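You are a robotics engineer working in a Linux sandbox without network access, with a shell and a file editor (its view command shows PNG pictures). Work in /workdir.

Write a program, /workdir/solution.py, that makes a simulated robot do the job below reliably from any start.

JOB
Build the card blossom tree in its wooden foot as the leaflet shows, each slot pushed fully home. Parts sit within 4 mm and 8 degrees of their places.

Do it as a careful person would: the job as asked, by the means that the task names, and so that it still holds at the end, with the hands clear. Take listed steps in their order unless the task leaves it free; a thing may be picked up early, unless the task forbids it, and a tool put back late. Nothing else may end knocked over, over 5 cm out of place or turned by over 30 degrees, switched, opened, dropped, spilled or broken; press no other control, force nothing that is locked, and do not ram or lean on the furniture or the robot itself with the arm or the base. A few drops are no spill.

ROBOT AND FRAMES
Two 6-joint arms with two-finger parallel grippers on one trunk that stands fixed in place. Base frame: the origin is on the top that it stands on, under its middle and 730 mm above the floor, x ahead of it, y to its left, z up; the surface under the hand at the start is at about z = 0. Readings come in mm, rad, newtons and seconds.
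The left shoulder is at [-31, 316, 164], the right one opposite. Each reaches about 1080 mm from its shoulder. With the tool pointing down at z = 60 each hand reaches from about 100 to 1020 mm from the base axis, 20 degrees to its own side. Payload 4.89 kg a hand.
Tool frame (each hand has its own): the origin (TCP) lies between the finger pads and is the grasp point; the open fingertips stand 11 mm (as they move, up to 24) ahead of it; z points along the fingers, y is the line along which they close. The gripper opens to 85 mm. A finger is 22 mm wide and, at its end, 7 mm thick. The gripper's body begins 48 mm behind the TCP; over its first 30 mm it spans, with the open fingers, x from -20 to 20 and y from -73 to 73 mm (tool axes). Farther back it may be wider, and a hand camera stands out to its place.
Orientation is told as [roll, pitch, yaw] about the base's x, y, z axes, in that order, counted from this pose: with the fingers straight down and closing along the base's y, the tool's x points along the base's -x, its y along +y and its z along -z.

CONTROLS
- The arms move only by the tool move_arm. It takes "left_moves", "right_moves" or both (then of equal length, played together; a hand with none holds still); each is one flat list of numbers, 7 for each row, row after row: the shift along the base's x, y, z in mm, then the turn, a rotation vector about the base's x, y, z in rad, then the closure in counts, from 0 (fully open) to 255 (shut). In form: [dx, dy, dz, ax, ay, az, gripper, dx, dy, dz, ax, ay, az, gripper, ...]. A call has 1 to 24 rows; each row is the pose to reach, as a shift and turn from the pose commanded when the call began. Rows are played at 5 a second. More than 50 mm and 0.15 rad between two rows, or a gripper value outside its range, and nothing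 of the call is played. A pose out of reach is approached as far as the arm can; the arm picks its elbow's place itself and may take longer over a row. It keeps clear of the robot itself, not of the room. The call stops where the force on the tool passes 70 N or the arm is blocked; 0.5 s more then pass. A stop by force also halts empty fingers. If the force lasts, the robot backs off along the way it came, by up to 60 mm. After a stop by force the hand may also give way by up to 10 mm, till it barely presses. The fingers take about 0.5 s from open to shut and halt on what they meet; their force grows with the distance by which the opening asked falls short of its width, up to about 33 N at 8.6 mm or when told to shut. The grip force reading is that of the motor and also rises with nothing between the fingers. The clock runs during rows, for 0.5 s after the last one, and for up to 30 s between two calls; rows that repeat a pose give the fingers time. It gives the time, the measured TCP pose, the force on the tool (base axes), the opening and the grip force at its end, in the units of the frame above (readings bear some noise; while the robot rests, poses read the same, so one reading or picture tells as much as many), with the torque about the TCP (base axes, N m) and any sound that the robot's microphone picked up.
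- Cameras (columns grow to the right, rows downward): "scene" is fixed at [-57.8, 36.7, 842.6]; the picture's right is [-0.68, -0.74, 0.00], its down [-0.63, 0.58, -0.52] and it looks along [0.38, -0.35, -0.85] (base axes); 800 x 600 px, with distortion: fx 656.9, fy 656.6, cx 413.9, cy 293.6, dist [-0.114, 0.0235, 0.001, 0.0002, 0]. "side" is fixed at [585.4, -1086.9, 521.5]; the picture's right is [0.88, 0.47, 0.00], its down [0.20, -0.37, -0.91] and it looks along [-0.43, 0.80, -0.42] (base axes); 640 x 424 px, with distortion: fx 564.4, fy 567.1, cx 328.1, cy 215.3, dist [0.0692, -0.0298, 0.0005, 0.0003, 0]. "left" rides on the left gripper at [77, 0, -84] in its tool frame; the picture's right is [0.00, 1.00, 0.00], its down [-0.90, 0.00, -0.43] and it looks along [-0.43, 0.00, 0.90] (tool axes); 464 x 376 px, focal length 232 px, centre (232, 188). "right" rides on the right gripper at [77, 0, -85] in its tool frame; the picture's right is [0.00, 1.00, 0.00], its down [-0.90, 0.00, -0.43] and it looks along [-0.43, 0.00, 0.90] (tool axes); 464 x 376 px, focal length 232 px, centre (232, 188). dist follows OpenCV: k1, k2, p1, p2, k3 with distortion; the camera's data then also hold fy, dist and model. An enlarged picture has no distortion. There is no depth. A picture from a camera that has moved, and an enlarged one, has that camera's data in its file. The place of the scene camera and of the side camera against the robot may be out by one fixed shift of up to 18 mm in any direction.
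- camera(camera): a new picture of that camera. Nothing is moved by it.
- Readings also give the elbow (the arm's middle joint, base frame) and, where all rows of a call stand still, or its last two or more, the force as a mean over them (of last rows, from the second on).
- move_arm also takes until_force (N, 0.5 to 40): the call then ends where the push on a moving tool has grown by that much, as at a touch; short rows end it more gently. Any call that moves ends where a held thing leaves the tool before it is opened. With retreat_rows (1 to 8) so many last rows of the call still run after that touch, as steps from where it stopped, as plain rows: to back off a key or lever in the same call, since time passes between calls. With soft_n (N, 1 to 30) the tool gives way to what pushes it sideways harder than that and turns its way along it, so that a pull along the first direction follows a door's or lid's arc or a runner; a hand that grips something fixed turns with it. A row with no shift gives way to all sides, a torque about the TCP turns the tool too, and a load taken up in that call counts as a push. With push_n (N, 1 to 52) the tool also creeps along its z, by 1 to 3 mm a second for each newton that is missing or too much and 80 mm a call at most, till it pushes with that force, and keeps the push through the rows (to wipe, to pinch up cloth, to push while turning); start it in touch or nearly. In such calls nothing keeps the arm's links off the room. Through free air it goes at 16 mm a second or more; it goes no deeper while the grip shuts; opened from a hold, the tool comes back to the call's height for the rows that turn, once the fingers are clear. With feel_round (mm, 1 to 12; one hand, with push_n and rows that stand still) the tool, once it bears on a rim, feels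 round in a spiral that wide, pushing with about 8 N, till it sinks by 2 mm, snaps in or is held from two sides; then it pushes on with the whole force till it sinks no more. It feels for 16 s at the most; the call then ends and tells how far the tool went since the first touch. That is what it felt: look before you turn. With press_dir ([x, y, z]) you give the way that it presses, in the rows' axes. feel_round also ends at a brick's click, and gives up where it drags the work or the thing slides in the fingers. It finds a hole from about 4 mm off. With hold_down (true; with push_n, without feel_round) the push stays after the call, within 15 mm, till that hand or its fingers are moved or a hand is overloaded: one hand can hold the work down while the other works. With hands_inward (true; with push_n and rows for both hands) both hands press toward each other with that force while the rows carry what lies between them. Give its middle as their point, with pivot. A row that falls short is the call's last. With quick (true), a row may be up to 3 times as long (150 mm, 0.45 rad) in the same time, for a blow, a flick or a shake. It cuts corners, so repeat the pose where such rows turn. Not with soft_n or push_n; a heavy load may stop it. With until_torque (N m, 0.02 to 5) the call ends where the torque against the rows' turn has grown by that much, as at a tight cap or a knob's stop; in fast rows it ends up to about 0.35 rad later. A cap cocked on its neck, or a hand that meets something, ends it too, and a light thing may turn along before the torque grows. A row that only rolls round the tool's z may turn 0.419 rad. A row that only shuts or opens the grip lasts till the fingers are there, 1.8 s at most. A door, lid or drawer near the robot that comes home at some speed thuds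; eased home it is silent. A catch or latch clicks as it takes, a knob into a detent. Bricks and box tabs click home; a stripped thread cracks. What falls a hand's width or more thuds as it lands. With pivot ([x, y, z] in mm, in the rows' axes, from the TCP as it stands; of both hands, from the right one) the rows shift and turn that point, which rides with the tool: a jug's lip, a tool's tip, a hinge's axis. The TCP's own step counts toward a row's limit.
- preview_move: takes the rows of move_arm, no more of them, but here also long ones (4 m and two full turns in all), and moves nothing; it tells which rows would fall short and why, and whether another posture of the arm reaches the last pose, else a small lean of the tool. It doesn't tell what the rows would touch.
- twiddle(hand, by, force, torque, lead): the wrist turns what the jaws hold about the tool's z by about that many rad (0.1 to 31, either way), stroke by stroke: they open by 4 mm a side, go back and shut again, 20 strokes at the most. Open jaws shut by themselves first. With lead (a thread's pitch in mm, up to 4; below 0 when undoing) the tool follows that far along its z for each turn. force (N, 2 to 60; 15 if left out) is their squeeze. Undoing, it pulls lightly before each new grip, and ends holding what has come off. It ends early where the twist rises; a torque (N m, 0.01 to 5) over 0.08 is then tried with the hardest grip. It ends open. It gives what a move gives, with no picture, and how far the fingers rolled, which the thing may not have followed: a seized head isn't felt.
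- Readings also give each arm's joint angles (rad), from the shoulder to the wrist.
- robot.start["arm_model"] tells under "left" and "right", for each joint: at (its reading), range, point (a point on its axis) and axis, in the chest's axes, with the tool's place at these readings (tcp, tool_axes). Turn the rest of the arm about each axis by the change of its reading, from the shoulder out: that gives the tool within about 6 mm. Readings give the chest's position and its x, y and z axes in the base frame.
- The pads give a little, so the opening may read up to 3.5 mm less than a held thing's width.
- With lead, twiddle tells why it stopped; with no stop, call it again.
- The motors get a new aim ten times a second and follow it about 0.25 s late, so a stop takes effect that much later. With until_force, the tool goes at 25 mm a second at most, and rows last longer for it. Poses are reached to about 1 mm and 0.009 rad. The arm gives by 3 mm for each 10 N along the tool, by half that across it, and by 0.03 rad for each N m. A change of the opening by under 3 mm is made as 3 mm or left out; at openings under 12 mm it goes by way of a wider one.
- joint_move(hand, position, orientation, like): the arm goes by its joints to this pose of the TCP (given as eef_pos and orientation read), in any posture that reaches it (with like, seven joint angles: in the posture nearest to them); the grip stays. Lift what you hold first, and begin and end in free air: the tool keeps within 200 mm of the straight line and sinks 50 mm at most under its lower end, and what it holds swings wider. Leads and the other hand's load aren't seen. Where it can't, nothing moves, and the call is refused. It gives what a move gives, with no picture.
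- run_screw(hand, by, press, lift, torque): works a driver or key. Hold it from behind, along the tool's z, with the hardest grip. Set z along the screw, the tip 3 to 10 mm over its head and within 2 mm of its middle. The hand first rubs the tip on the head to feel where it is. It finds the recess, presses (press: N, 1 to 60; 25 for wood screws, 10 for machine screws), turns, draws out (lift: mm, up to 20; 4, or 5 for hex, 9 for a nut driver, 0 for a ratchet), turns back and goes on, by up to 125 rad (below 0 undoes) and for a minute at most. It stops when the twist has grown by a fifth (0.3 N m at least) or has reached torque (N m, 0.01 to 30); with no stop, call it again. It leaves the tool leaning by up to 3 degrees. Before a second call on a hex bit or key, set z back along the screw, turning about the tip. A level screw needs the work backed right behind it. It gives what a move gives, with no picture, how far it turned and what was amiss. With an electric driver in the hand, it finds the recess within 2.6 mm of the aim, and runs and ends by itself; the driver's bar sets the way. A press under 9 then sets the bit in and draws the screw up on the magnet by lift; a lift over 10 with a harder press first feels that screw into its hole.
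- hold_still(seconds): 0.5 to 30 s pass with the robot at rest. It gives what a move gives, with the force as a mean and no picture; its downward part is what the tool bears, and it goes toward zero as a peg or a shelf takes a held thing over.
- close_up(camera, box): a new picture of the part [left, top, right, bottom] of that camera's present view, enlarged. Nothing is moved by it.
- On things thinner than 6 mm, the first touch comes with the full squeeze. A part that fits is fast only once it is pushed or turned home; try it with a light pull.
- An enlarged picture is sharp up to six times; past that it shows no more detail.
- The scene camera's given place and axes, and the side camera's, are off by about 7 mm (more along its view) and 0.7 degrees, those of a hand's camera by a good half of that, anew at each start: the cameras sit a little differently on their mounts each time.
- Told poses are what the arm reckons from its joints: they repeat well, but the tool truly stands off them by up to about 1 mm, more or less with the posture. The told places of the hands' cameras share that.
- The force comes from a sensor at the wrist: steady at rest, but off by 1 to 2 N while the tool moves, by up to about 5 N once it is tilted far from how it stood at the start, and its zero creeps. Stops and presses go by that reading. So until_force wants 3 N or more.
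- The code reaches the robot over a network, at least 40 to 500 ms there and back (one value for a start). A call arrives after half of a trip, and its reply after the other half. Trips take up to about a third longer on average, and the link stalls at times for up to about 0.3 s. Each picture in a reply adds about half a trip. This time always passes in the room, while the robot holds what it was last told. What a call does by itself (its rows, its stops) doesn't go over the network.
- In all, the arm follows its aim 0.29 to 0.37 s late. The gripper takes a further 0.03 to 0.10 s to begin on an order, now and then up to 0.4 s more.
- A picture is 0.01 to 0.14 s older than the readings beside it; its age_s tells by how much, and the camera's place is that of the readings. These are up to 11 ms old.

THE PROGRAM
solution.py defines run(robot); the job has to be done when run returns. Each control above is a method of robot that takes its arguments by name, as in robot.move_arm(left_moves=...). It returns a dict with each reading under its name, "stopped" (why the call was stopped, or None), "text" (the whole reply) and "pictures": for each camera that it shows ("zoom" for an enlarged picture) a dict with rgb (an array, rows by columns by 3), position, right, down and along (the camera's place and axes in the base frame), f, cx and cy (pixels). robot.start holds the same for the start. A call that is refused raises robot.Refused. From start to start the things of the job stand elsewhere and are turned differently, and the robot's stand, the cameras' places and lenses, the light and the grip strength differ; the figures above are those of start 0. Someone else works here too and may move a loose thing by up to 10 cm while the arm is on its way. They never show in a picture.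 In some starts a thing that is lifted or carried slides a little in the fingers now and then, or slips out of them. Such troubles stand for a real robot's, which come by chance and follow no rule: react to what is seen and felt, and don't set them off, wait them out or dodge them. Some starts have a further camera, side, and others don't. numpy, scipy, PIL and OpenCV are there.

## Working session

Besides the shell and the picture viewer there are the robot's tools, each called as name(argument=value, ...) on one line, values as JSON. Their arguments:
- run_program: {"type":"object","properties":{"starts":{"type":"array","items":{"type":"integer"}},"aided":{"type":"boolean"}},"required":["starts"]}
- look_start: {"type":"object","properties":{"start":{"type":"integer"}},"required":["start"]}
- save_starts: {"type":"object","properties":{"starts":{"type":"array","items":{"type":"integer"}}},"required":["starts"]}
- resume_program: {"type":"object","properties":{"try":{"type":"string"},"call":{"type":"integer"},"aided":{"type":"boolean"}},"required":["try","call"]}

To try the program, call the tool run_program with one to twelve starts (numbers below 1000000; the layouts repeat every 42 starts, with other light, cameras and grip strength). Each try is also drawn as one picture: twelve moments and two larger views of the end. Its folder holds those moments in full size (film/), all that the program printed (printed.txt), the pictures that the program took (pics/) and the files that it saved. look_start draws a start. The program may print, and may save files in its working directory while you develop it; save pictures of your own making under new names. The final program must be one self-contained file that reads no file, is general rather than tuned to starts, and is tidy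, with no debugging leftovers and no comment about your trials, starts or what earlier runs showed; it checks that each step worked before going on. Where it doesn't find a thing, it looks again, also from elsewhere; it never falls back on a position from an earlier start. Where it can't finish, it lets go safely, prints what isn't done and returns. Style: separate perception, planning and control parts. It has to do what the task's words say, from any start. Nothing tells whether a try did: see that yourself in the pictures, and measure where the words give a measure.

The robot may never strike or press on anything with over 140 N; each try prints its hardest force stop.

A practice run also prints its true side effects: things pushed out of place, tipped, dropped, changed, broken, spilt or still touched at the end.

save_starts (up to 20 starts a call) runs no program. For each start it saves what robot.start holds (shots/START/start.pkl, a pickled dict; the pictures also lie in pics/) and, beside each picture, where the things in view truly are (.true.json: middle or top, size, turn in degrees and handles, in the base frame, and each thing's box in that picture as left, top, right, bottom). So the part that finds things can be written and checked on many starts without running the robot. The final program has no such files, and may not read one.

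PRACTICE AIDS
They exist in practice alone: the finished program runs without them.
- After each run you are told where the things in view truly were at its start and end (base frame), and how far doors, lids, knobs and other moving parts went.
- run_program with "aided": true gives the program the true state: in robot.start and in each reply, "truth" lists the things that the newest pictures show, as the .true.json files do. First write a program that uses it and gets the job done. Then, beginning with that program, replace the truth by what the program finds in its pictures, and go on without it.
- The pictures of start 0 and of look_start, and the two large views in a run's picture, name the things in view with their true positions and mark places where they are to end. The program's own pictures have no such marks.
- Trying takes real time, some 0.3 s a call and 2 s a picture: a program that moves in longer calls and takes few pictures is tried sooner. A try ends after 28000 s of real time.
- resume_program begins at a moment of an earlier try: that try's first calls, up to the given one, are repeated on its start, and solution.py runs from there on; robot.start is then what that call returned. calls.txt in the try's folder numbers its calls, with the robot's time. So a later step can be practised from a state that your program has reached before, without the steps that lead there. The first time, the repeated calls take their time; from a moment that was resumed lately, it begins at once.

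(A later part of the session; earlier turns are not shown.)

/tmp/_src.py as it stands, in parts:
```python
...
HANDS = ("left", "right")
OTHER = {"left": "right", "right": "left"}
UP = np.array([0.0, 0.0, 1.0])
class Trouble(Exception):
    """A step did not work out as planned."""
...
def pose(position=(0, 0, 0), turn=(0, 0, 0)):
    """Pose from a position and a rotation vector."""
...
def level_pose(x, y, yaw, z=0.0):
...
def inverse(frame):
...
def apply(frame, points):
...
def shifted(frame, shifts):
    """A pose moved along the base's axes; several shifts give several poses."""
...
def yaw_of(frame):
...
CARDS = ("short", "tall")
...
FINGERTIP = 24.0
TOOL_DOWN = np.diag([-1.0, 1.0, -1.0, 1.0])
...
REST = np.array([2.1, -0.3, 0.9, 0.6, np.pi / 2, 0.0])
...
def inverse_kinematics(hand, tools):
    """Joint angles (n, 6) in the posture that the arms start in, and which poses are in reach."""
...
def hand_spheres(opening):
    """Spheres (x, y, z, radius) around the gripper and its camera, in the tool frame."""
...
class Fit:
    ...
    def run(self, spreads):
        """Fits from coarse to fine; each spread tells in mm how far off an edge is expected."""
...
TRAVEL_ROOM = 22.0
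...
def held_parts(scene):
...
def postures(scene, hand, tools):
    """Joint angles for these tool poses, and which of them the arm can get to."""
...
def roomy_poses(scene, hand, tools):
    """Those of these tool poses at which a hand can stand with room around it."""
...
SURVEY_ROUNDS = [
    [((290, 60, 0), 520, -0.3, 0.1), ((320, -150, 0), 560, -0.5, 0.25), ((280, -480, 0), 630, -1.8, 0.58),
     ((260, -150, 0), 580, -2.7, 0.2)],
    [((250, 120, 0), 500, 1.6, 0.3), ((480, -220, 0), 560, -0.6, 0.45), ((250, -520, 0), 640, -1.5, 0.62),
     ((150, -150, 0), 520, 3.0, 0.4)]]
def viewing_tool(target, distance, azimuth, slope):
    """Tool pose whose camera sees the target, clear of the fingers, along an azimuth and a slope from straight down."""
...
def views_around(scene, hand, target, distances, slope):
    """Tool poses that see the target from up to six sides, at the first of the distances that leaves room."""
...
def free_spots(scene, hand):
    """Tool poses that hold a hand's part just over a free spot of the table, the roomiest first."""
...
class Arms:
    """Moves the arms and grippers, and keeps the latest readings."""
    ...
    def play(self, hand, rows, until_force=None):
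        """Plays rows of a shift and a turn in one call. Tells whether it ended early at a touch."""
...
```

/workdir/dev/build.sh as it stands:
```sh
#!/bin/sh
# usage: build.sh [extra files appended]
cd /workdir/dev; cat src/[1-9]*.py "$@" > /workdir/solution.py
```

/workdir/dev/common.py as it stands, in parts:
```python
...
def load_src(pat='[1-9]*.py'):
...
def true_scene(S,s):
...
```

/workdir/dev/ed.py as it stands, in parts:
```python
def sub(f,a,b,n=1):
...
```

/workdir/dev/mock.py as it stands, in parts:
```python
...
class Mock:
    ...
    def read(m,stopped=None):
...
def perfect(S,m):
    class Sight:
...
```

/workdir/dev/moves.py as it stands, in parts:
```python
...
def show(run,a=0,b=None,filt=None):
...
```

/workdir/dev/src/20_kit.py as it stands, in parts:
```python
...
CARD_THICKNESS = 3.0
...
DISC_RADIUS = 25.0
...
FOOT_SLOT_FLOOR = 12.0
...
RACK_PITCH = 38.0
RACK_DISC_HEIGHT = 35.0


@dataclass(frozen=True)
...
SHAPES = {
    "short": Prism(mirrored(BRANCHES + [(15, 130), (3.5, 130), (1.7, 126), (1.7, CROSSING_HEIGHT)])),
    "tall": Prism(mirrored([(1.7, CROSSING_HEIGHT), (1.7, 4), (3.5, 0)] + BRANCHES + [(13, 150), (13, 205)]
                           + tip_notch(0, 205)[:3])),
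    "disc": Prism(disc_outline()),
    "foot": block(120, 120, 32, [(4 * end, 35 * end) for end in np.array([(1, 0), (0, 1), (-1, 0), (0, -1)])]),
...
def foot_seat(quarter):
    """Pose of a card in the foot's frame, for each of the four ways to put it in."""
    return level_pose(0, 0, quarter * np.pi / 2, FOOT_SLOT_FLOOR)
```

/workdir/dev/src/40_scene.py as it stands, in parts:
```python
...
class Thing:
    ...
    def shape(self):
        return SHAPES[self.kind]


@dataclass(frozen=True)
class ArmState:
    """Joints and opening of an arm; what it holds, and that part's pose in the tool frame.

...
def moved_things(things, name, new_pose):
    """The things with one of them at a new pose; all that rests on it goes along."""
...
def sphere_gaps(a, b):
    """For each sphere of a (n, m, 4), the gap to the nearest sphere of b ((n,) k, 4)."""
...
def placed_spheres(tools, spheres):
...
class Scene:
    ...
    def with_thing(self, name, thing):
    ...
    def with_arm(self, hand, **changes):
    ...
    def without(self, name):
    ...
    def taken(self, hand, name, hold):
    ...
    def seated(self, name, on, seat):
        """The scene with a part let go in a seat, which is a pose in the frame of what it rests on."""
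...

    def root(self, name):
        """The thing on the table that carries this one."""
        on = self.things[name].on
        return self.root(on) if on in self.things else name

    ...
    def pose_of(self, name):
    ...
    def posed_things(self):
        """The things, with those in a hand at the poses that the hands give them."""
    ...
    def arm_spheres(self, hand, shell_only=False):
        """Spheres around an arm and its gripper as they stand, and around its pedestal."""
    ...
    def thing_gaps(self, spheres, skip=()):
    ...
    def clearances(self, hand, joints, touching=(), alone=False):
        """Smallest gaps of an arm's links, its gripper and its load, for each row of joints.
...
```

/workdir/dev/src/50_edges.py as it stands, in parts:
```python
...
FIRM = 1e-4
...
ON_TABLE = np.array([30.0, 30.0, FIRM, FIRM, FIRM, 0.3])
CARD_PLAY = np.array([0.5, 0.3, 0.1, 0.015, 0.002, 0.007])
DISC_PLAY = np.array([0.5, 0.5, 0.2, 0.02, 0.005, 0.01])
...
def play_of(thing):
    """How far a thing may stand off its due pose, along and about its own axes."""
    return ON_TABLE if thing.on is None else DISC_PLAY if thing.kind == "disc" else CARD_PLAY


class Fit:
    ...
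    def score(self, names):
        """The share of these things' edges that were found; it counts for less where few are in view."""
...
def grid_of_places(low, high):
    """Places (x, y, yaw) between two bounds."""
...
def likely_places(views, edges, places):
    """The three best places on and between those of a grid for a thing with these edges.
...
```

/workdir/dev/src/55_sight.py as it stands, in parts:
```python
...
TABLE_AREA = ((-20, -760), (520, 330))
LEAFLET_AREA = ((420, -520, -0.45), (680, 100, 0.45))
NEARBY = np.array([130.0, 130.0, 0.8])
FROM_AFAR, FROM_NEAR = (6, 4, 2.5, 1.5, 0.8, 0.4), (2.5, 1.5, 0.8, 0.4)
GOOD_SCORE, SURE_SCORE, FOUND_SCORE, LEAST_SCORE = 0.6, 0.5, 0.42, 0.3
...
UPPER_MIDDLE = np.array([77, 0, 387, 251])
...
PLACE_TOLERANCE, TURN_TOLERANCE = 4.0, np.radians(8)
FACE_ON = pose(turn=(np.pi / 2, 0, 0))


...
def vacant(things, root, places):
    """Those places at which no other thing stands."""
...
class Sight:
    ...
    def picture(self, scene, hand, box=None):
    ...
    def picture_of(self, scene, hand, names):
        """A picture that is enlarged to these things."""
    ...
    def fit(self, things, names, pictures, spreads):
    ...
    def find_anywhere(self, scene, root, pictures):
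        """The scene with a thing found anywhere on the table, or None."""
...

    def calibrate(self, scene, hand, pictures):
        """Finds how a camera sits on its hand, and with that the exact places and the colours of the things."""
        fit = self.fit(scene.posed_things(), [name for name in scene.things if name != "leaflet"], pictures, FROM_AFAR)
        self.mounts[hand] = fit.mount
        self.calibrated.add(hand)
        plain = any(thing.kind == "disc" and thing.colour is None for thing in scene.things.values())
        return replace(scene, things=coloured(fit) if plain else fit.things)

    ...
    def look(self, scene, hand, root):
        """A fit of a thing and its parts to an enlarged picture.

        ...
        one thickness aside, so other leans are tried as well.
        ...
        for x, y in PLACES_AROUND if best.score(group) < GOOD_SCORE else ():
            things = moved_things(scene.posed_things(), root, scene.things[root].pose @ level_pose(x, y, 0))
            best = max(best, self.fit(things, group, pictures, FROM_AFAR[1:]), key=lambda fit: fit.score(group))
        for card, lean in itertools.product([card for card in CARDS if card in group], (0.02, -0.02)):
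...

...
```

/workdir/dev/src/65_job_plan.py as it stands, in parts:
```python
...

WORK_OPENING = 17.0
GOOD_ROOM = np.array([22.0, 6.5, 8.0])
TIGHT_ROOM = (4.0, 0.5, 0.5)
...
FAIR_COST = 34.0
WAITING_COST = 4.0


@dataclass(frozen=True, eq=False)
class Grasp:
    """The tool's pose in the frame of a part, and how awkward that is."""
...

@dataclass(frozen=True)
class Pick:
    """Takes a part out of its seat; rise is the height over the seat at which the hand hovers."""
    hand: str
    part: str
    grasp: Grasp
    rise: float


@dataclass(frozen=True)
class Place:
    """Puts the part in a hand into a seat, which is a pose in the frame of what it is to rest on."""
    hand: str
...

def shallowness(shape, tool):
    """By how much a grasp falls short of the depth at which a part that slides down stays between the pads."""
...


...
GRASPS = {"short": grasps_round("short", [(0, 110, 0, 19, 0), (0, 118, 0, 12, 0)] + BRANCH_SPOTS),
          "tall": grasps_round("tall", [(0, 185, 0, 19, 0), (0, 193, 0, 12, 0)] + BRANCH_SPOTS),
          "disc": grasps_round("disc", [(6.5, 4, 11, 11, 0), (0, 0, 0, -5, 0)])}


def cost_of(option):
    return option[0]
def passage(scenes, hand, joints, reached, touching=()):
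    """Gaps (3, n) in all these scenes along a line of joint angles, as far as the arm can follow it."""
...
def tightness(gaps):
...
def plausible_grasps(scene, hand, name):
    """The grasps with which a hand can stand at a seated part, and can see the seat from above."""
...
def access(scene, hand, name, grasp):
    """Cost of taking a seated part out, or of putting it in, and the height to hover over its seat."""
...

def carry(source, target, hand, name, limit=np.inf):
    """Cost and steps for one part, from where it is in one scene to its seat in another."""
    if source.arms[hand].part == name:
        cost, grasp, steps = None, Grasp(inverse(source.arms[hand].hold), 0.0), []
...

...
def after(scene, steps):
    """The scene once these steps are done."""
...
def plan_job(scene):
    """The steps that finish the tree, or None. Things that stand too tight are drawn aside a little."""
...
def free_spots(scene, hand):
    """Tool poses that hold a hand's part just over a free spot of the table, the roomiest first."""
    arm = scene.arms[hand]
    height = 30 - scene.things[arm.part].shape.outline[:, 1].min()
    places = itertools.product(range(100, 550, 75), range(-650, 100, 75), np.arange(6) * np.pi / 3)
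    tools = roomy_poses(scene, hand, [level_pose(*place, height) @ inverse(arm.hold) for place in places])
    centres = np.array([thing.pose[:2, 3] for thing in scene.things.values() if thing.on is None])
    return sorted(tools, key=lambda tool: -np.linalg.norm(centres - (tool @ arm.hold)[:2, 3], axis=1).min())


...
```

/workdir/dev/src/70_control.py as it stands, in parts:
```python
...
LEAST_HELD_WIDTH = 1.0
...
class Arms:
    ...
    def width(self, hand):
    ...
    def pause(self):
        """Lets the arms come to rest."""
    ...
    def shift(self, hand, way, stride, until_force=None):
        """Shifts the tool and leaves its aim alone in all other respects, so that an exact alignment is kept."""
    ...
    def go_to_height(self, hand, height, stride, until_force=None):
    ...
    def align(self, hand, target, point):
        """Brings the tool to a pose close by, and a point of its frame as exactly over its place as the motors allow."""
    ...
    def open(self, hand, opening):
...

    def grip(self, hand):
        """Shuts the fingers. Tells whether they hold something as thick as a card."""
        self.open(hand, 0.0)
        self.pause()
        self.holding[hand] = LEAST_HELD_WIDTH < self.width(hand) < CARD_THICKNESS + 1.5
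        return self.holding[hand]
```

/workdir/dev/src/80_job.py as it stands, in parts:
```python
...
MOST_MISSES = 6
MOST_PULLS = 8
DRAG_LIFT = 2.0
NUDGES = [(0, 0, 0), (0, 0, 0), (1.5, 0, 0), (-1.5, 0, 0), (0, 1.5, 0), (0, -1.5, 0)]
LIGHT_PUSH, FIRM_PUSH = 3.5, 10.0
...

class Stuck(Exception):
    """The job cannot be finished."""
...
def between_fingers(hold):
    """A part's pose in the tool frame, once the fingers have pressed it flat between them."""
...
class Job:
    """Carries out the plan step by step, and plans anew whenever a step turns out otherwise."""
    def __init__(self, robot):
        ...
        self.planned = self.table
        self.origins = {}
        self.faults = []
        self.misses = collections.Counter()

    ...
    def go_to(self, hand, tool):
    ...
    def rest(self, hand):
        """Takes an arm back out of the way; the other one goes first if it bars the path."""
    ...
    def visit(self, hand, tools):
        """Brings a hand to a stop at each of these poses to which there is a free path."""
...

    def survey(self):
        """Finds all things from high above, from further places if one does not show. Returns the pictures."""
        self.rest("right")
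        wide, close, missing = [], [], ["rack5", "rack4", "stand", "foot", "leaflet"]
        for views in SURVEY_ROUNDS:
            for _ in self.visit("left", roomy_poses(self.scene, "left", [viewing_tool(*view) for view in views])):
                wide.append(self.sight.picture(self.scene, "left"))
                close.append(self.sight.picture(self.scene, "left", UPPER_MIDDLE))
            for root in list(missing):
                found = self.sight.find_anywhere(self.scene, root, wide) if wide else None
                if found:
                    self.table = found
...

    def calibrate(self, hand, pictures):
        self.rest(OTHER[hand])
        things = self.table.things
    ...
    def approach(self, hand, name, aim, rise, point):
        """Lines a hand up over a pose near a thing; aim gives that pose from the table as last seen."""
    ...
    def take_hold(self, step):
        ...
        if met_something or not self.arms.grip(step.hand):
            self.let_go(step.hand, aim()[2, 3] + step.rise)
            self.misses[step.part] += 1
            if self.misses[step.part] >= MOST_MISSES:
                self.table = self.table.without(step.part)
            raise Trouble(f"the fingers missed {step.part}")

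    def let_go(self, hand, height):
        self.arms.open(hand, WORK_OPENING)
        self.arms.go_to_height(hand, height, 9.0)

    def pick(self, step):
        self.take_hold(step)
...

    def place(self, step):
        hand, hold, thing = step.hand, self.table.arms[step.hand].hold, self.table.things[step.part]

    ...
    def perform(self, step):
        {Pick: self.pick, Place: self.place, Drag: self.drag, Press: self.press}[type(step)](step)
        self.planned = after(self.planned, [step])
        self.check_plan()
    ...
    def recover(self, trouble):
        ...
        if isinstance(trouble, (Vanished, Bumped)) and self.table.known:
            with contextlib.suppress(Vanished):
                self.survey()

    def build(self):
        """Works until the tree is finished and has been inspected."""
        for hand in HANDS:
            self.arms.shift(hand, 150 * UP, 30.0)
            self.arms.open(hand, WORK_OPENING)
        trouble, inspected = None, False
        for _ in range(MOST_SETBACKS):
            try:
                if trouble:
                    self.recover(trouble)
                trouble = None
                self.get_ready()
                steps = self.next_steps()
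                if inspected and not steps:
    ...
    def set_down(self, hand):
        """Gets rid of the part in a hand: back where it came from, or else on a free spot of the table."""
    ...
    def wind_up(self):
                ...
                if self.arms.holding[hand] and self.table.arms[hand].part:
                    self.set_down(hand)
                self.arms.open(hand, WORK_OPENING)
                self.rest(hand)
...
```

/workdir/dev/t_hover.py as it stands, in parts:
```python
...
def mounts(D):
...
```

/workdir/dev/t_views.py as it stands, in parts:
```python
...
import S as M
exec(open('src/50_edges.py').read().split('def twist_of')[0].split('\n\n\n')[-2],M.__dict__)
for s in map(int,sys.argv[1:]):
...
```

```bash
cd /workdir/dev; cp -r src src_031; python3 - <<'E'
from ed import sub
# kit
sub('20_kit.py','''    return level_pose(0, 0, quarter * np.pi / 2, FOOT_SLOT_FLOOR)
''','''    return level_pose(0, 0, quarter * np.pi / 2, FOOT_SLOT_FLOOR)


def lying_pose(x, y, yaw):
    """Pose of a disc that lies flat on the table."""
    return level_pose(x, y, yaw, CARD_THICKNESS / 2) @ FACE_UP
''')
sub('20_kit.py','''RACK_DISC_HEIGHT = 35.0
''','''RACK_DISC_HEIGHT = 35.0
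FACE_UP = pose(turn=(np.pi / 2, 0, 0))
''')
sub('55_sight.py','''FACE_ON = pose(turn=(np.pi / 2, 0, 0))
''','')
sub('55_sight.py','FACE_ON','FACE_UP')
# scene
sub('40_scene.py','''        return SHAPES[self.kind]
''','''        return SHAPES[self.kind]

    @property
    def lying(self):
        return self.kind == "disc" and self.on is None
''')
sub('40_scene.py','''    def root(self, name):
''','''    def laid_down(self, name, place):
        """The scene with a disc lying on the table."""
        return self.with_thing(name, replace(self.things[name], pose=place, on=None, seat=place))

    def root(self, name):
''')
# edges
sub('50_edges.py','''CARD_PLAY =''','''LYING = np.array([30.0, FIRM, 30.0, FIRM, 0.5, FIRM])
CARD_PLAY =''')
sub('50_edges.py','''    return ON_TABLE if thing.on is None else DISC_PLAY if thing.kind == "disc" else CARD_PLAY
''','''    if thing.kind == "disc":
        return LYING if thing.lying else DISC_PLAY
    return CARD_PLAY if thing.on else ON_TABLE
''')
# sight
sub('55_sight.py','''scene.things[root].pose @ level_pose(x, y, 0))
            best''','''shifted(scene.things[root].pose, (x, y, 0)))
            best''')
sub('55_sight.py','''    def calibrate(self, scene, hand, pictures):
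''','''    def round_spots(self, scene, pictures):
        """The poses on the open table at which these pictures most nearly show a lying disc."""
        edges, frame = SHAPES["disc"].edges, lying_pose(0, 0, 0)
        upper = edges.creases & (edges.points[:, 1] > 0)
        rim = apply(frame, edges.points[upper]), edges.tangents[upper] @ frame[:3, :3].T
        views = [(picture, picture.told @ self.mounts[picture.hand]) for picture in pictures]
        places = vacant(scene.things, None, grid_of_places(*np.c_[FALLING_AREA, (0, 0.1)]))
        return [lying_pose(*place) for place in likely_places(views, rim, places)]

    def lying_disc(self, scene, hand, name):
        """The exact pose of a disc that is thought to lie at a spot, with its slot; or None."""
        pictures, things = [self.picture_of(scene, hand, [name])], scene.posed_things()
        rough = self.fit(things, [name], pictures, FROM_AFAR[:3]).things[name].pose
        fits = [self.fit(moved_things(things, name, rough @ pose(turn=(0, turn, 0))), [name], pictures, FROM_NEAR)
                for turn in np.arange(24) * np.pi / 12]
        scores = [fit.score([name]) for fit in fits]
        slotted = max(scores) > max(np.median(scores) + 0.03, FOUND_SCORE)
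        return fits[np.argmax(scores)].things[name].pose if slotted else None

    def calibrate(self, scene, hand, pictures):
''')
sub('55_sight.py','''LEAFLET_AREA =''','''FALLING_AREA = ((-60, -800), (680, 450))
LEAFLET_AREA =''')
# plan
sub('65_job_plan.py','''WORK_OPENING = 17.0
''','''WORK_OPENING, PINCH_OPENING = 17.0, 58.0
PINCH_HEIGHT = 19.5
''')
sub('65_job_plan.py','''WAITING_COST = 4.0
''','''WAITING_COST = 4.0
RETRIEVAL_BONUS = 40.0
''')
sub('65_job_plan.py','''def shallowness(''','''@dataclass(frozen=True)
class Pinch(Pick):
    """Takes a disc that lies on the table by its rim."""


@dataclass(frozen=True)
class TakeOver(Pick):
    """Takes a disc by its faces out of the other hand, which holds it up at a place."""
    place: np.ndarray


def shallowness(''')
sub('65_job_plan.py','''(0, 0, 0, -5, 0)])}
''','''(0, 0, 0, -5, 0)])}
RIM_GRASPS = [Grasp(inverse(lying_pose(0, 0, np.radians(twist + side))) @ pose(PINCH_HEIGHT * UP) @ TOOL_DOWN, abs(twist) / 10)
              for twist in range(-50, 51, 10) for side in (-90, 90)]
''')
sub('65_job_plan.py','''def carry(source, target, hand, name, limit=np.inf):
    """Cost and steps for one part, from where it is in one scene to its seat in another."""
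    if source''','''def rim_pinches(scene, hand, name):
    """The ways in which a hand can get a fallen disc by its rim, the best first: each a hold and the steps to it."""
    thing, options = scene.things[name], []
    if thing.on == hand:
        return [(scene.arms[hand].hold, [])]
    for grasp in RIM_GRASPS if thing.lying and not held_parts(scene) else ():
        tools = shifted(thing.pose @ grasp.tool, np.outer((5, 20, 35, 50, 65), UP))
        gaps = passage([scene.with_arm(hand, opening=PINCH_OPENING)], hand, *postures(scene, hand, tools))
        if gaps.shape[1] == len(tools):
            options.append((grasp.cost + tightness(gaps), inverse(grasp.tool), [Pinch(hand, name, grasp, 50.0)]))
    return [option[1:] for option in sorted(options, key=cost_of)]


def open_spots(scene):
    """Places (x, y) in front of the robot, those first that lie farthest from all things."""
    centres = np.array([thing.pose[:2, 3] for thing in scene.things.values() if thing.on is None])
    spots = itertools.product(range(150, 500, 85), range(-550, 60, 100))
    return sorted(spots, key=lambda spot: -np.linalg.norm(centres - spot, axis=1).min())


def meeting_place(scene, taker, grasp):
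    """A pose at which the other hand can hold its disc upright for this one to take; or None."""
    giver, scene = OTHER[taker], scene.with_arm(taker, joints=REST, opening=WORK_OPENING)
    hold = scene.arms[giver].hold
    fingers = (placed_spheres(tool[None], hand_spheres(scene.arms[hand].opening))
               for hand, tool in ((taker, grasp.tool), (giver, inverse(hold))))
    if sphere_gaps(*fingers).min() < 4:
        return None
    places = np.array([level_pose(*spot, yaw, height) for height in (300, 420) for spot in open_spots(scene)
                       for yaw in np.arange(8) * np.pi / 4])
    places = places[postures(scene, taker, places @ grasp.tool)[1]]
    for tool in roomy_poses(scene, giver, places @ inverse(hold)):
        meeting = scene.with_arm(giver, joints=inverse_kinematics(giver, tool)[0][0])
        joints, good = postures(scene, taker, shifted(tool @ hold @ grasp.tool, np.outer((0, 30, 60, 90), UP)))
        if good.all() and (np.transpose(meeting.clearances(taker, joints)) > (TRAVEL_ROOM, 3.0, 0.0)).all():
            return tool @ hold
    return None


def retrieve(source, target, hand, name):
    """Cost and steps for a fallen disc: the other hand lifts it by its rim and holds it up for this one."""
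    giver, thing = OTHER[hand], target.things[name]
    pinches = rim_pinches(source, giver, name)
    grasps = [grasp for grasp in GRASPS["disc"] if pinches and grasp in plausible_grasps(target, hand, name)]
    for grasp, (hold, steps) in itertools.product(grasps, pinches):
        cost, rise = access(target, hand, name, grasp)
        lifted = source.taken(giver, name, hold).with_arm(giver, opening=2 * DISC_RADIUS)
        place = meeting_place(lifted, hand, grasp) if np.isfinite(cost) else None
        if place is not None:
            steps += [TakeOver(hand, name, grasp, 60.0, place), Place(hand, name, thing.on, thing.seat, rise)]
            return grasp.cost + cost - RETRIEVAL_BONUS, steps
    return np.inf, []


def carry(source, target, hand, name, limit=np.inf):
    """Cost and steps for one part, from where it is in one scene to its seat in another."""
    thing = source.things[name]
    if thing.lying or (thing.on in HANDS and source.arms[thing.on].opening > DISC_RADIUS):
        return retrieve(source, target, hand, name)
    if source''')
sub('65_job_plan.py','''    """Tool poses that hold a hand's part just over a free spot of the table, the roomiest first."""
    arm = scene.arms[hand]
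    height = 30 - scene.things[arm.part].shape.outline[:, 1].min()
    places = itertools.product(range(100, 550, 75), range(-650, 100, 75), np.arange(6) * np.pi / 3)
    tools = roomy_poses(scene, hand, [level_pose(*place, height) @ inverse(arm.hold) for place in places])
    centres = np.array([thing.pose[:2, 3] for thing in scene.things.values() if thing.on is None])
    return sorted(tools, key=lambda tool: -np.linalg.norm(centres - (tool @ arm.hold)[:2, 3], axis=1).min())
''','''    """Tool poses that hold a hand's part just over a free spot of the table, the roomiest first."""
    arm = scene.arms[hand]
    upright = pose(-scene.things[arm.part].shape.outline[:, 1].min() * UP)
    standing = FACE_UP if arm.opening > DISC_RADIUS else upright
    places = [level_pose(*spot, yaw, 30) @ standing for spot in open_spots(scene) for yaw in np.arange(6) * np.pi / 3]
    return roomy_poses(scene, hand, places @ inverse(arm.hold))
''')
# control
sub('70_control.py','''    def grip(self, hand):
        """Shuts the fingers. Tells whether they hold something as thick as a card."""
        self.open(hand, 0.0)
        self.pause()
        self.holding[hand] = LEAST_HELD_WIDTH < self.width(hand) < CARD_THICKNESS + 1.5
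''','''    def release(self, hand):
        """Opens the fingers a little wider than what they may hold."""
        self.open(hand, PINCH_OPENING if self.width(hand) > DISC_RADIUS else WORK_OPENING)

    def grip(self, hand, width=CARD_THICKNESS):
        """Shuts the fingers. Tells whether they hold something of this width."""
        self.open(hand, 0.0)
        self.pause()
        self.holding[hand] = max(width - 4, LEAST_HELD_WIDTH) < self.width(hand) < width + 1.5
''')
# job
sub('80_job.py','''class Stuck(''','''class Missed(Trouble):
    """The fingers did not get hold of a part."""

    def __init__(self, part):
        super().__init__(f"the fingers missed {part}")
        self.part = part


class Stuck(''')
sub('80_job.py','''    def survey(self):
        """Finds all things from high above, from further places if one does not show. Returns the pictures."""
        self.rest("right")
        wide, close, missing = [], [], ["rack5", "rack4", "stand", "foot", "leaflet"]
        for views in SURVEY_ROUNDS:
            for _ in self.visit("left", roomy_poses(self.scene, "left", [viewing_tool(*view) for view in views])):
                wide.append(self.sight.picture(self.scene, "left"))
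                close.append(self.sight.picture(self.scene, "left", UPPER_MIDDLE))
            for root in list(missing):
                found = self.sight.find_anywhere(self.scene, root, wide) if wide else None
''','''    def overviews(self):
        """Takes wide and closer pictures from high above, round after round, and gives all that there are after each."""
        wide, close = [], []
        for views in SURVEY_ROUNDS:
            self.rest("right")
            for _ in self.visit("left", roomy_poses(self.scene, "left", [viewing_tool(*view) for view in views])):
                wide.append(self.sight.picture(self.scene, "left"))
                close.append(self.sight.picture(self.scene, "left", UPPER_MIDDLE))
            if wide:
                yield wide, close

    def survey(self):
        """Finds all things, from further places if one does not show. Returns the pictures."""
        missing = ["rack5", "rack4", "stand", "foot", "leaflet"]
        for wide, close in self.overviews():
            for root in list(missing):
                found = self.sight.find_anywhere(self.scene, root, wide)
''')
sub('80_job.py','''    def calibrate(self, hand, pictures):
''','''    def seek(self, part):
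        """Searches the table for a disc that has fallen, and takes a close look at whatever resembles it."""
        for wide, _ in self.overviews():
            for spot, hand in itertools.product(self.sight.round_spots(self.scene, wide), HANDS):
                self.rest(OTHER[hand])
                views = views_around(self.scene, hand, spot[:3, 3], [(220, 300, 400)], 0.2)
                for _ in itertools.islice(self.visit(hand, views[len(views) // 2:]), 1):
                    found = self.sight.lying_disc(self.scene.laid_down(part, spot), hand, part)
                    if found is not None:
                        self.table = self.table.laid_down(part, found)
                        return

    def calibrate(self, hand, pictures):
''')
sub('80_job.py','''            self.let_go(step.hand, aim()[2, 3] + step.rise)
            self.misses[step.part] += 1
            if self.misses[step.part] >= MOST_MISSES:
                self.table = self.table.without(step.part)
            raise Trouble(f"the fingers missed {step.part}")

    def let_go(self, hand, height):
        self.arms.open(hand, WORK_OPENING)
''','''            self.let_go(step.hand, aim()[2, 3] + step.rise)
            raise Missed(step.part)

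    def let_go(self, hand, height):
        self.arms.release(hand)
''')
sub('80_job.py','''    def place(self, step):
''','''    def pinch(self, step):
        """Sets the open fingertips on the table around a lying disc, and lifts it by its rim."""
        def aim():
            return self.table.things[step.part].pose @ step.grasp.tool

        hand = step.hand
        self.arms.open(hand, PINCH_OPENING)
        self.approach(hand, step.part, aim, step.rise, (0, 0, FINGERTIP))
        if not self.arms.go_to_height(hand, PINCH_HEIGHT + 6, 4.0, 5.0):
            self.arms.go_to_height(hand, PINCH_HEIGHT - 8, 1.0, LIGHT_PUSH)
        on_table = abs(self.arms.height(hand) - PINCH_HEIGHT) < 5
        self.arms.shift(hand, PINCH_LIFT * UP, 2.0)
        if not (on_table and self.arms.grip(hand, 2 * DISC_RADIUS)):
            self.arms.open(hand, PINCH_OPENING)
            raise Missed(step.part)
        self.table = self.table.taken(hand, step.part, inverse(self.arms.tool(hand)) @ self.table.things[step.part].pose)
        self.arms.shift(hand, step.rise * UP, 5.0)
        self.rise(hand)

    def take_over(self, step):
        hand, giver = step.hand, OTHER[step.hand]
        self.rest(hand)
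        self.arms.open(hand, WORK_OPENING)
        self.go_to(giver, step.place @ inverse(self.table.arms[giver].hold))
        self.go_to(hand, shifted(step.place @ step.grasp.tool, step.rise * UP))
        self.arms.pause()
        aim = self.scene.pose_of(step.part) @ step.grasp.tool
        self.arms.align(hand, shifted(aim, step.rise * UP), (0, 0, FINGERTIP))
        if self.arms.go_to_height(hand, aim[2, 3], 4.0, 5.0) or not self.arms.grip(hand):
            self.let_go(hand, aim[2, 3] + step.rise)
            raise Missed(step.part)
        hold = inverse(self.arms.tool(hand)) @ self.scene.pose_of(step.part)
        self.table = self.table.with_arm(giver, part=None, hold=None).taken(hand, step.part, between_fingers(hold))
        self.arms.release(giver)
        self.arms.shift(hand, step.rise * UP, 7.0)

    def place(self, step):
''')
sub('80_job.py','''        {Pick: self.pick, Place: self.place, Drag: self.drag, Press: self.press}[type(step)](step)
''','''        actions = {Pick: self.pick, Place: self.place, Drag: self.drag, Press: self.press,
                   Pinch: self.pinch, TakeOver: self.take_over}
        actions[type(step)](step)
''')
sub('80_job.py','''DRAG_LIFT = 2.0
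''','''DRAG_LIFT, PINCH_LIFT = 2.0, 1.5
''')
sub('80_job.py','''                self.arms.open(hand, WORK_OPENING)
            elif not self.arms.holding[hand]:
                self.table = self.table.seated(part, self.origins[part].on, self.origins[part].seat)
''','''                self.arms.release(hand)
            elif not self.arms.holding[hand]:
                self.table = self.table.seated(part, self.origins[part].on, self.origins[part].seat)
                self.dropped.add(part)
''')
sub('80_job.py','''            with contextlib.suppress(Vanished):
                self.survey()
''','''            with contextlib.suppress(Vanished):
                self.survey()
        if isinstance(trouble, Missed):
            self.reckon_with_miss(trouble.part)

    def reckon_with_miss(self, part):
        """A disc that slipped and is not back in its rack is sought; a part that cannot be had is given up."""
        self.misses[part] += 1
        thing = self.table.things[part]
        if thing.on in HANDS:
            return
        if self.misses[part] >= MOST_MISSES:
            self.table = self.table.without(part)
        elif part in self.dropped and thing.kind == "disc":
            self.seek(part)
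''')
sub('80_job.py','''        self.origins = {}
''','''        self.origins = {}
        self.dropped = set()
''')
sub('80_job.py','''                    self.set_down(hand)
                self.arms.open(hand, WORK_OPENING)''','''                    self.set_down(hand)
                self.arms.release(hand)''')
E
cat > t_fallen.py <<'E'
"""How often can a lying disc be retrieved?"""
from common import *
import numpy as np
S=load_src()
for s in map(int,sys.argv[1:]):
    sc,d=true_scene(S,s); sc=sc.with_arm('left',joints=S.REST).with_arm('right',joints=S.REST)
    steps=S.plan_job(sc); first=[i for i,st in enumerate(steps) if st.part not in S.CARDS and not isinstance(st,S.Drag)]
    rng=np.random.default_rng(s); out=[]
    for k in rng.choice(first[::2],5,replace=False):
        pick,place=steps[k],steps[k+1]; then=S.after(sc,steps[:k])
        a=then.things[pick.part].pose[:2,3]; b=(then.things[place.on].pose@place.seat)[:2,3]
        for _ in range(100):
            p=a+(b-a)*rng.random()+rng.normal(0,50,2); P=S.lying_pose(*p,rng.random()*6.28)
            sp=np.array([[[*p,2,25]]]); 
            if then.thing_gaps(sp).min()>0 and S.sphere_gaps(sp,then.arm_spheres('right')).min()>0 and S.sphere_gaps(sp,S.MAST_SPHERES).min()>0: break
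        fall=then.laid_down(pick.part,P); t=time.time(); st=S.plan_job(fall)
        if st is None: st=S.plan_job(S.replace(fall,least_room=S.TIGHT_ROOM)); tag='t'
        else: tag=''
        out.append(f"{p.round().astype(int).tolist()} g{then.thing_gaps(sp).min():.0f} "+('NONE p'+''.join(str(min(9,len(S.rim_pinches(fall,h,pick.part)))) for h in S.HANDS) if st is None else tag+[x.hand[0] for x in st if isinstance(x,S.Pinch)][0]+str([isinstance(x,S.Pinch) for x in st].index(True)))+f" {time.time()-t:.0f}s")
    print(s,' | '.join(out),flush=True)
E
export OMP_NUM_THREADS=1 OPENBLAS_NUM_THREADS=1; (timeout 500 python t_fallen.py 0 1 2 3 4 5 6 7 > /tmp/f1 2>&1 &  sleep 1; timeout 500 python t_fallen.py 8 9 10 11 12 13 14 19 > /tmp/f2 2>&1; wait); cat /tmp/f1 /tmp/f2
```

```text
0 [421, -195] g20 l0 2s | [347, -257] g3 NONE p00 61s | [250, -429] g14 NONE p00 35s | [436, -250] g11 l0 1s | [190, -344] g12 NONE p00 98s
1 [200, -168] g32 r0 3s | [344, -429] g39 r1 13s | [296, -193] g28 NONE p00 92s | [327, -184] g25 l0 1s | [261, -8] g3 r0 3s
2 [258, -188] g6 NONE p00 63s | [363, -227] g7 l0 3s | [302, -174] g24 l0 2s | [299, -189] g23 l0 2s | [252, -387] g8 NONE p00 4s
8 [455, -240] g5 r0 3s | [355, -292] g1 NONE p00 7s | [385, -313] g8 NONE p00 14s | [324, -247] g2 NONE p00 58s | [339, -275] g3 l1 21s
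9 [373, -29] g41 NONE p00 58s | [192, -39] g8 r0 3s | [185, -33] g2 r0 4s | [314, -36] g16 NONE p00 56s | [249, -53] g20 r0 2s
10 [244, -55] g3 l0 1s | [356, -197] g27 NONE p00 98s | [367, -306] g15 l0 2s | [335, -183] g10 NONE p00 93s | [328, -189] g2 NONE p00 7s
```

```bash
cd /workdir/dev; pkill -f t_fallen; wc -l src/*.py | tail -1; grep -n "def pinch\|def take_over\|def seek\|def retrieve\|def lying_disc\|def reckon" src/*.py
cat > x_drop.py <<'E'


# ---------------- development: let discs fall on purpose ----------------
DROPS=[]
_place=Job.place
def x_place(self,step):
    if step.part not in CARDS and step.part not in DROPS and len(DROPS)<N_DROPS:
        DROPS.append(step.part); hand=step.hand; rng=np.random.default_rng(int(abs(self.table.things['foot'].pose[0,3]))+len(DROPS))
        tools=free_spots(self.scene,hand)
        for tool in self.visit(hand,shifted(tools[rng.integers(min(len(tools),DROP_CHOICE))],np.array([[0,0,40.]]))):
            self.arms.closure[hand]=200; self.arms.play(hand,np.zeros((3,6))); self.arms.closure[hand]=255; self.arms.play(hand,np.zeros((3,6)))
    if len(DROPS)>=N_DROPS and step.part not in DROPS: raise Stuck('enough')
    _place(self,step)
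Job.place=x_place
N_DROPS,DROP_CHOICE=2,20
_grip=Arms.grip
def x_grip(self,hand,width=CARD_THICKNESS):
    z=self.height(hand); f=self.reading[hand+'_contact_force']; r=_grip(self,hand,width)
    if width>10: print('  pinch z',z,f,'->',self.height(hand),self.reading[hand+'_contact_force'],self.width(hand),self.reading[hand+'_grip_force'])
    return r
Arms.grip=x_grip
_ly=Sight.lying_disc
def x_ly(self,scene,hand,name):
    r=_ly(self,scene,hand,name); print('  lying',hand,scene.things[name].pose[:2,3].round(),None if r is None else (r[:2,3].round(1),round(np.degrees(yaw_of(r))))); return r
Sight.lying_disc=x_ly
E
./build.sh x_log.py x_drop.py; export OMP_NUM_THREADS=1 OPENBLAS_NUM_THREADS=1; timeout 300 python mock.py 0 1 2 3
```

```text
  2466 total
src/55_sight.py:120:    def lying_disc(self, scene, hand, name):
src/65_job_plan.py:225:def retrieve(source, target, hand, name):
src/80_job.py:145:    def seek(self, part):
src/80_job.py:252:    def pinch(self, step):
src/80_job.py:271:    def take_over(self, step):
src/80_job.py:403:    def reckon_with_miss(self, part):
0  calls 420 clock 740 real 27 [12. 19. 37.] l14 r6 i3 
1  calls 398 clock 687 real 14 [18. 18. 37.] l14 r6 i3 
2  calls 405 clock 701 real 13 [16. 15. 48.] l14 r6 i4 
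3  calls 393 clock 685 real 11 [22. 18. 49.] l14 r6 i4 
```

```bash
cd /workdir/dev; cat > mock_drop.py <<'E'
"""Mock run in which one disc falls at a chosen place."""
from mock import *
import traceback,io,contextlib
class Drop(Mock):
    lying=None; fell=False; rim=None; empty=None
    def move_arm(m,left_moves=None,right_moves=None,until_force=None):
        S=m.S; h='left' if left_moves else 'right'; by=[f.f_code.co_name for f,_ in traceback.walk_stack(None)]
        was=m.w[h]; r=Mock.move_arm(m,left_moves,right_moves,until_force); shut=(left_moves or right_moves)[-1]==255; stopped=None
        if 'place' in by and 'travel' in by and not m.fell and m.job.table.arms[h].part not in S.CARDS+(None,):
            m.count+=1
            if m.count>=m.when:
                m.fell=True; m.part=m.job.table.arms[h].part; m.empty=h; sc=m.job.scene; rng=m.rng
                for _ in range(100):
                    p=m.T[h][:2,3]+rng.normal(0,60,2); sp=np.array([[[*p,2,25]]])
                    if sc.thing_gaps(sp).min()>0 and S.sphere_gaps(sp,sc.arm_spheres('right')).min()>0 and S.sphere_gaps(sp,S.MAST_SPHERES).min()>0: break
                m.lying=S.lying_pose(*p,rng.random()*6.28); print('fell',p.round(),round(sc.thing_gaps(sp).min()))
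        if shut and was>10:
            f=[f for f,_ in traceback.walk_stack(None) if f.f_code.co_name=='perform'][0]; part=f.f_locals['step'].part
            m.empty=h if 'take_hold' in by and m.lying is not None and part==m.part else None
            if 'pinch' in by: m.rim=h; m.lying=None
        if not shut and m.rim==h: m.rim=None
        if shut and m.empty==h: m.w[h]=0
        if shut and m.rim==h: m.w[h]=49
        if until_force and ('pinch' in by or 'sweep' in by):
            tips=S.placed_spheres(m.T[h][None],S.hand_spheres(m.w[h]))[0]; low=(tips[:,2]-tips[:,3]).min()+.5-(3 if 'sweep' in by else 0)
            if low<-.1: m.T[h][2,3]-=low; stopped='as much as was asked'
        return m.read(stopped)
def go2(S,s,k):
    m=Drop(S,s); m.rng=np.random.default_rng(s*100+k); m.count=0; m.when=m.rng.integers(1,20); perfect(S,m)
    S.Sight.round_spots=lambda s,sc,p:[m.lying] if m.lying is not None else []
    S.Sight.lying_disc=lambda s,sc,h,n:sc.things[n].pose
    t=time.time(); o=io.StringIO()
    with contextlib.redirect_stdout(o):
        try: S.run(m)
        except Exception as e: print('EXC',traceback.format_exc()[-700:])
    L=o.getvalue().strip().split('\n')
    print(s,k,'calls',m.calls,'real',round(time.time()-t),m.worst.round(),[l[-100:] for l in L if not l.startswith('calib') and 'slipped' not in l and 'missed' not in l][:8],flush=True)
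if __name__=='__main__':
    S=load_src()
    for a in sys.argv[1:]: go2(S,*map(int,(a+'.0').split('.')[:2]))
E
export OMP_NUM_THREADS=1 OPENBLAS_NUM_THREADS=1; timeout 500 python mock_drop.py 1 3 5 7
```

```text
1 0 calls 467 real 19 [18.  8. 49.] ['fell [ 393. -191.] 20', 'The tree is built.']
3 0 calls 175 real 120 [22. 23. 55.] ['fell [ 210. -391.] 25', 'Stopping: there is no way to go on.', 'ite disc; a tip of the tall card lacks its white disc; a tip of the tall card lacks its yellow disc.']
5 0 calls 397 real 18 [22. 19. 47.] ['The tree is built.']
7 0 calls 261 real 23 [22. 18. 42.] ['fell [ 444. -192.] 0', 'Stopping: there is no way to go on.', 'ite disc; a tip of the tall card lacks its white disc; a tip of the tall card lacks its yellow disc.']
```

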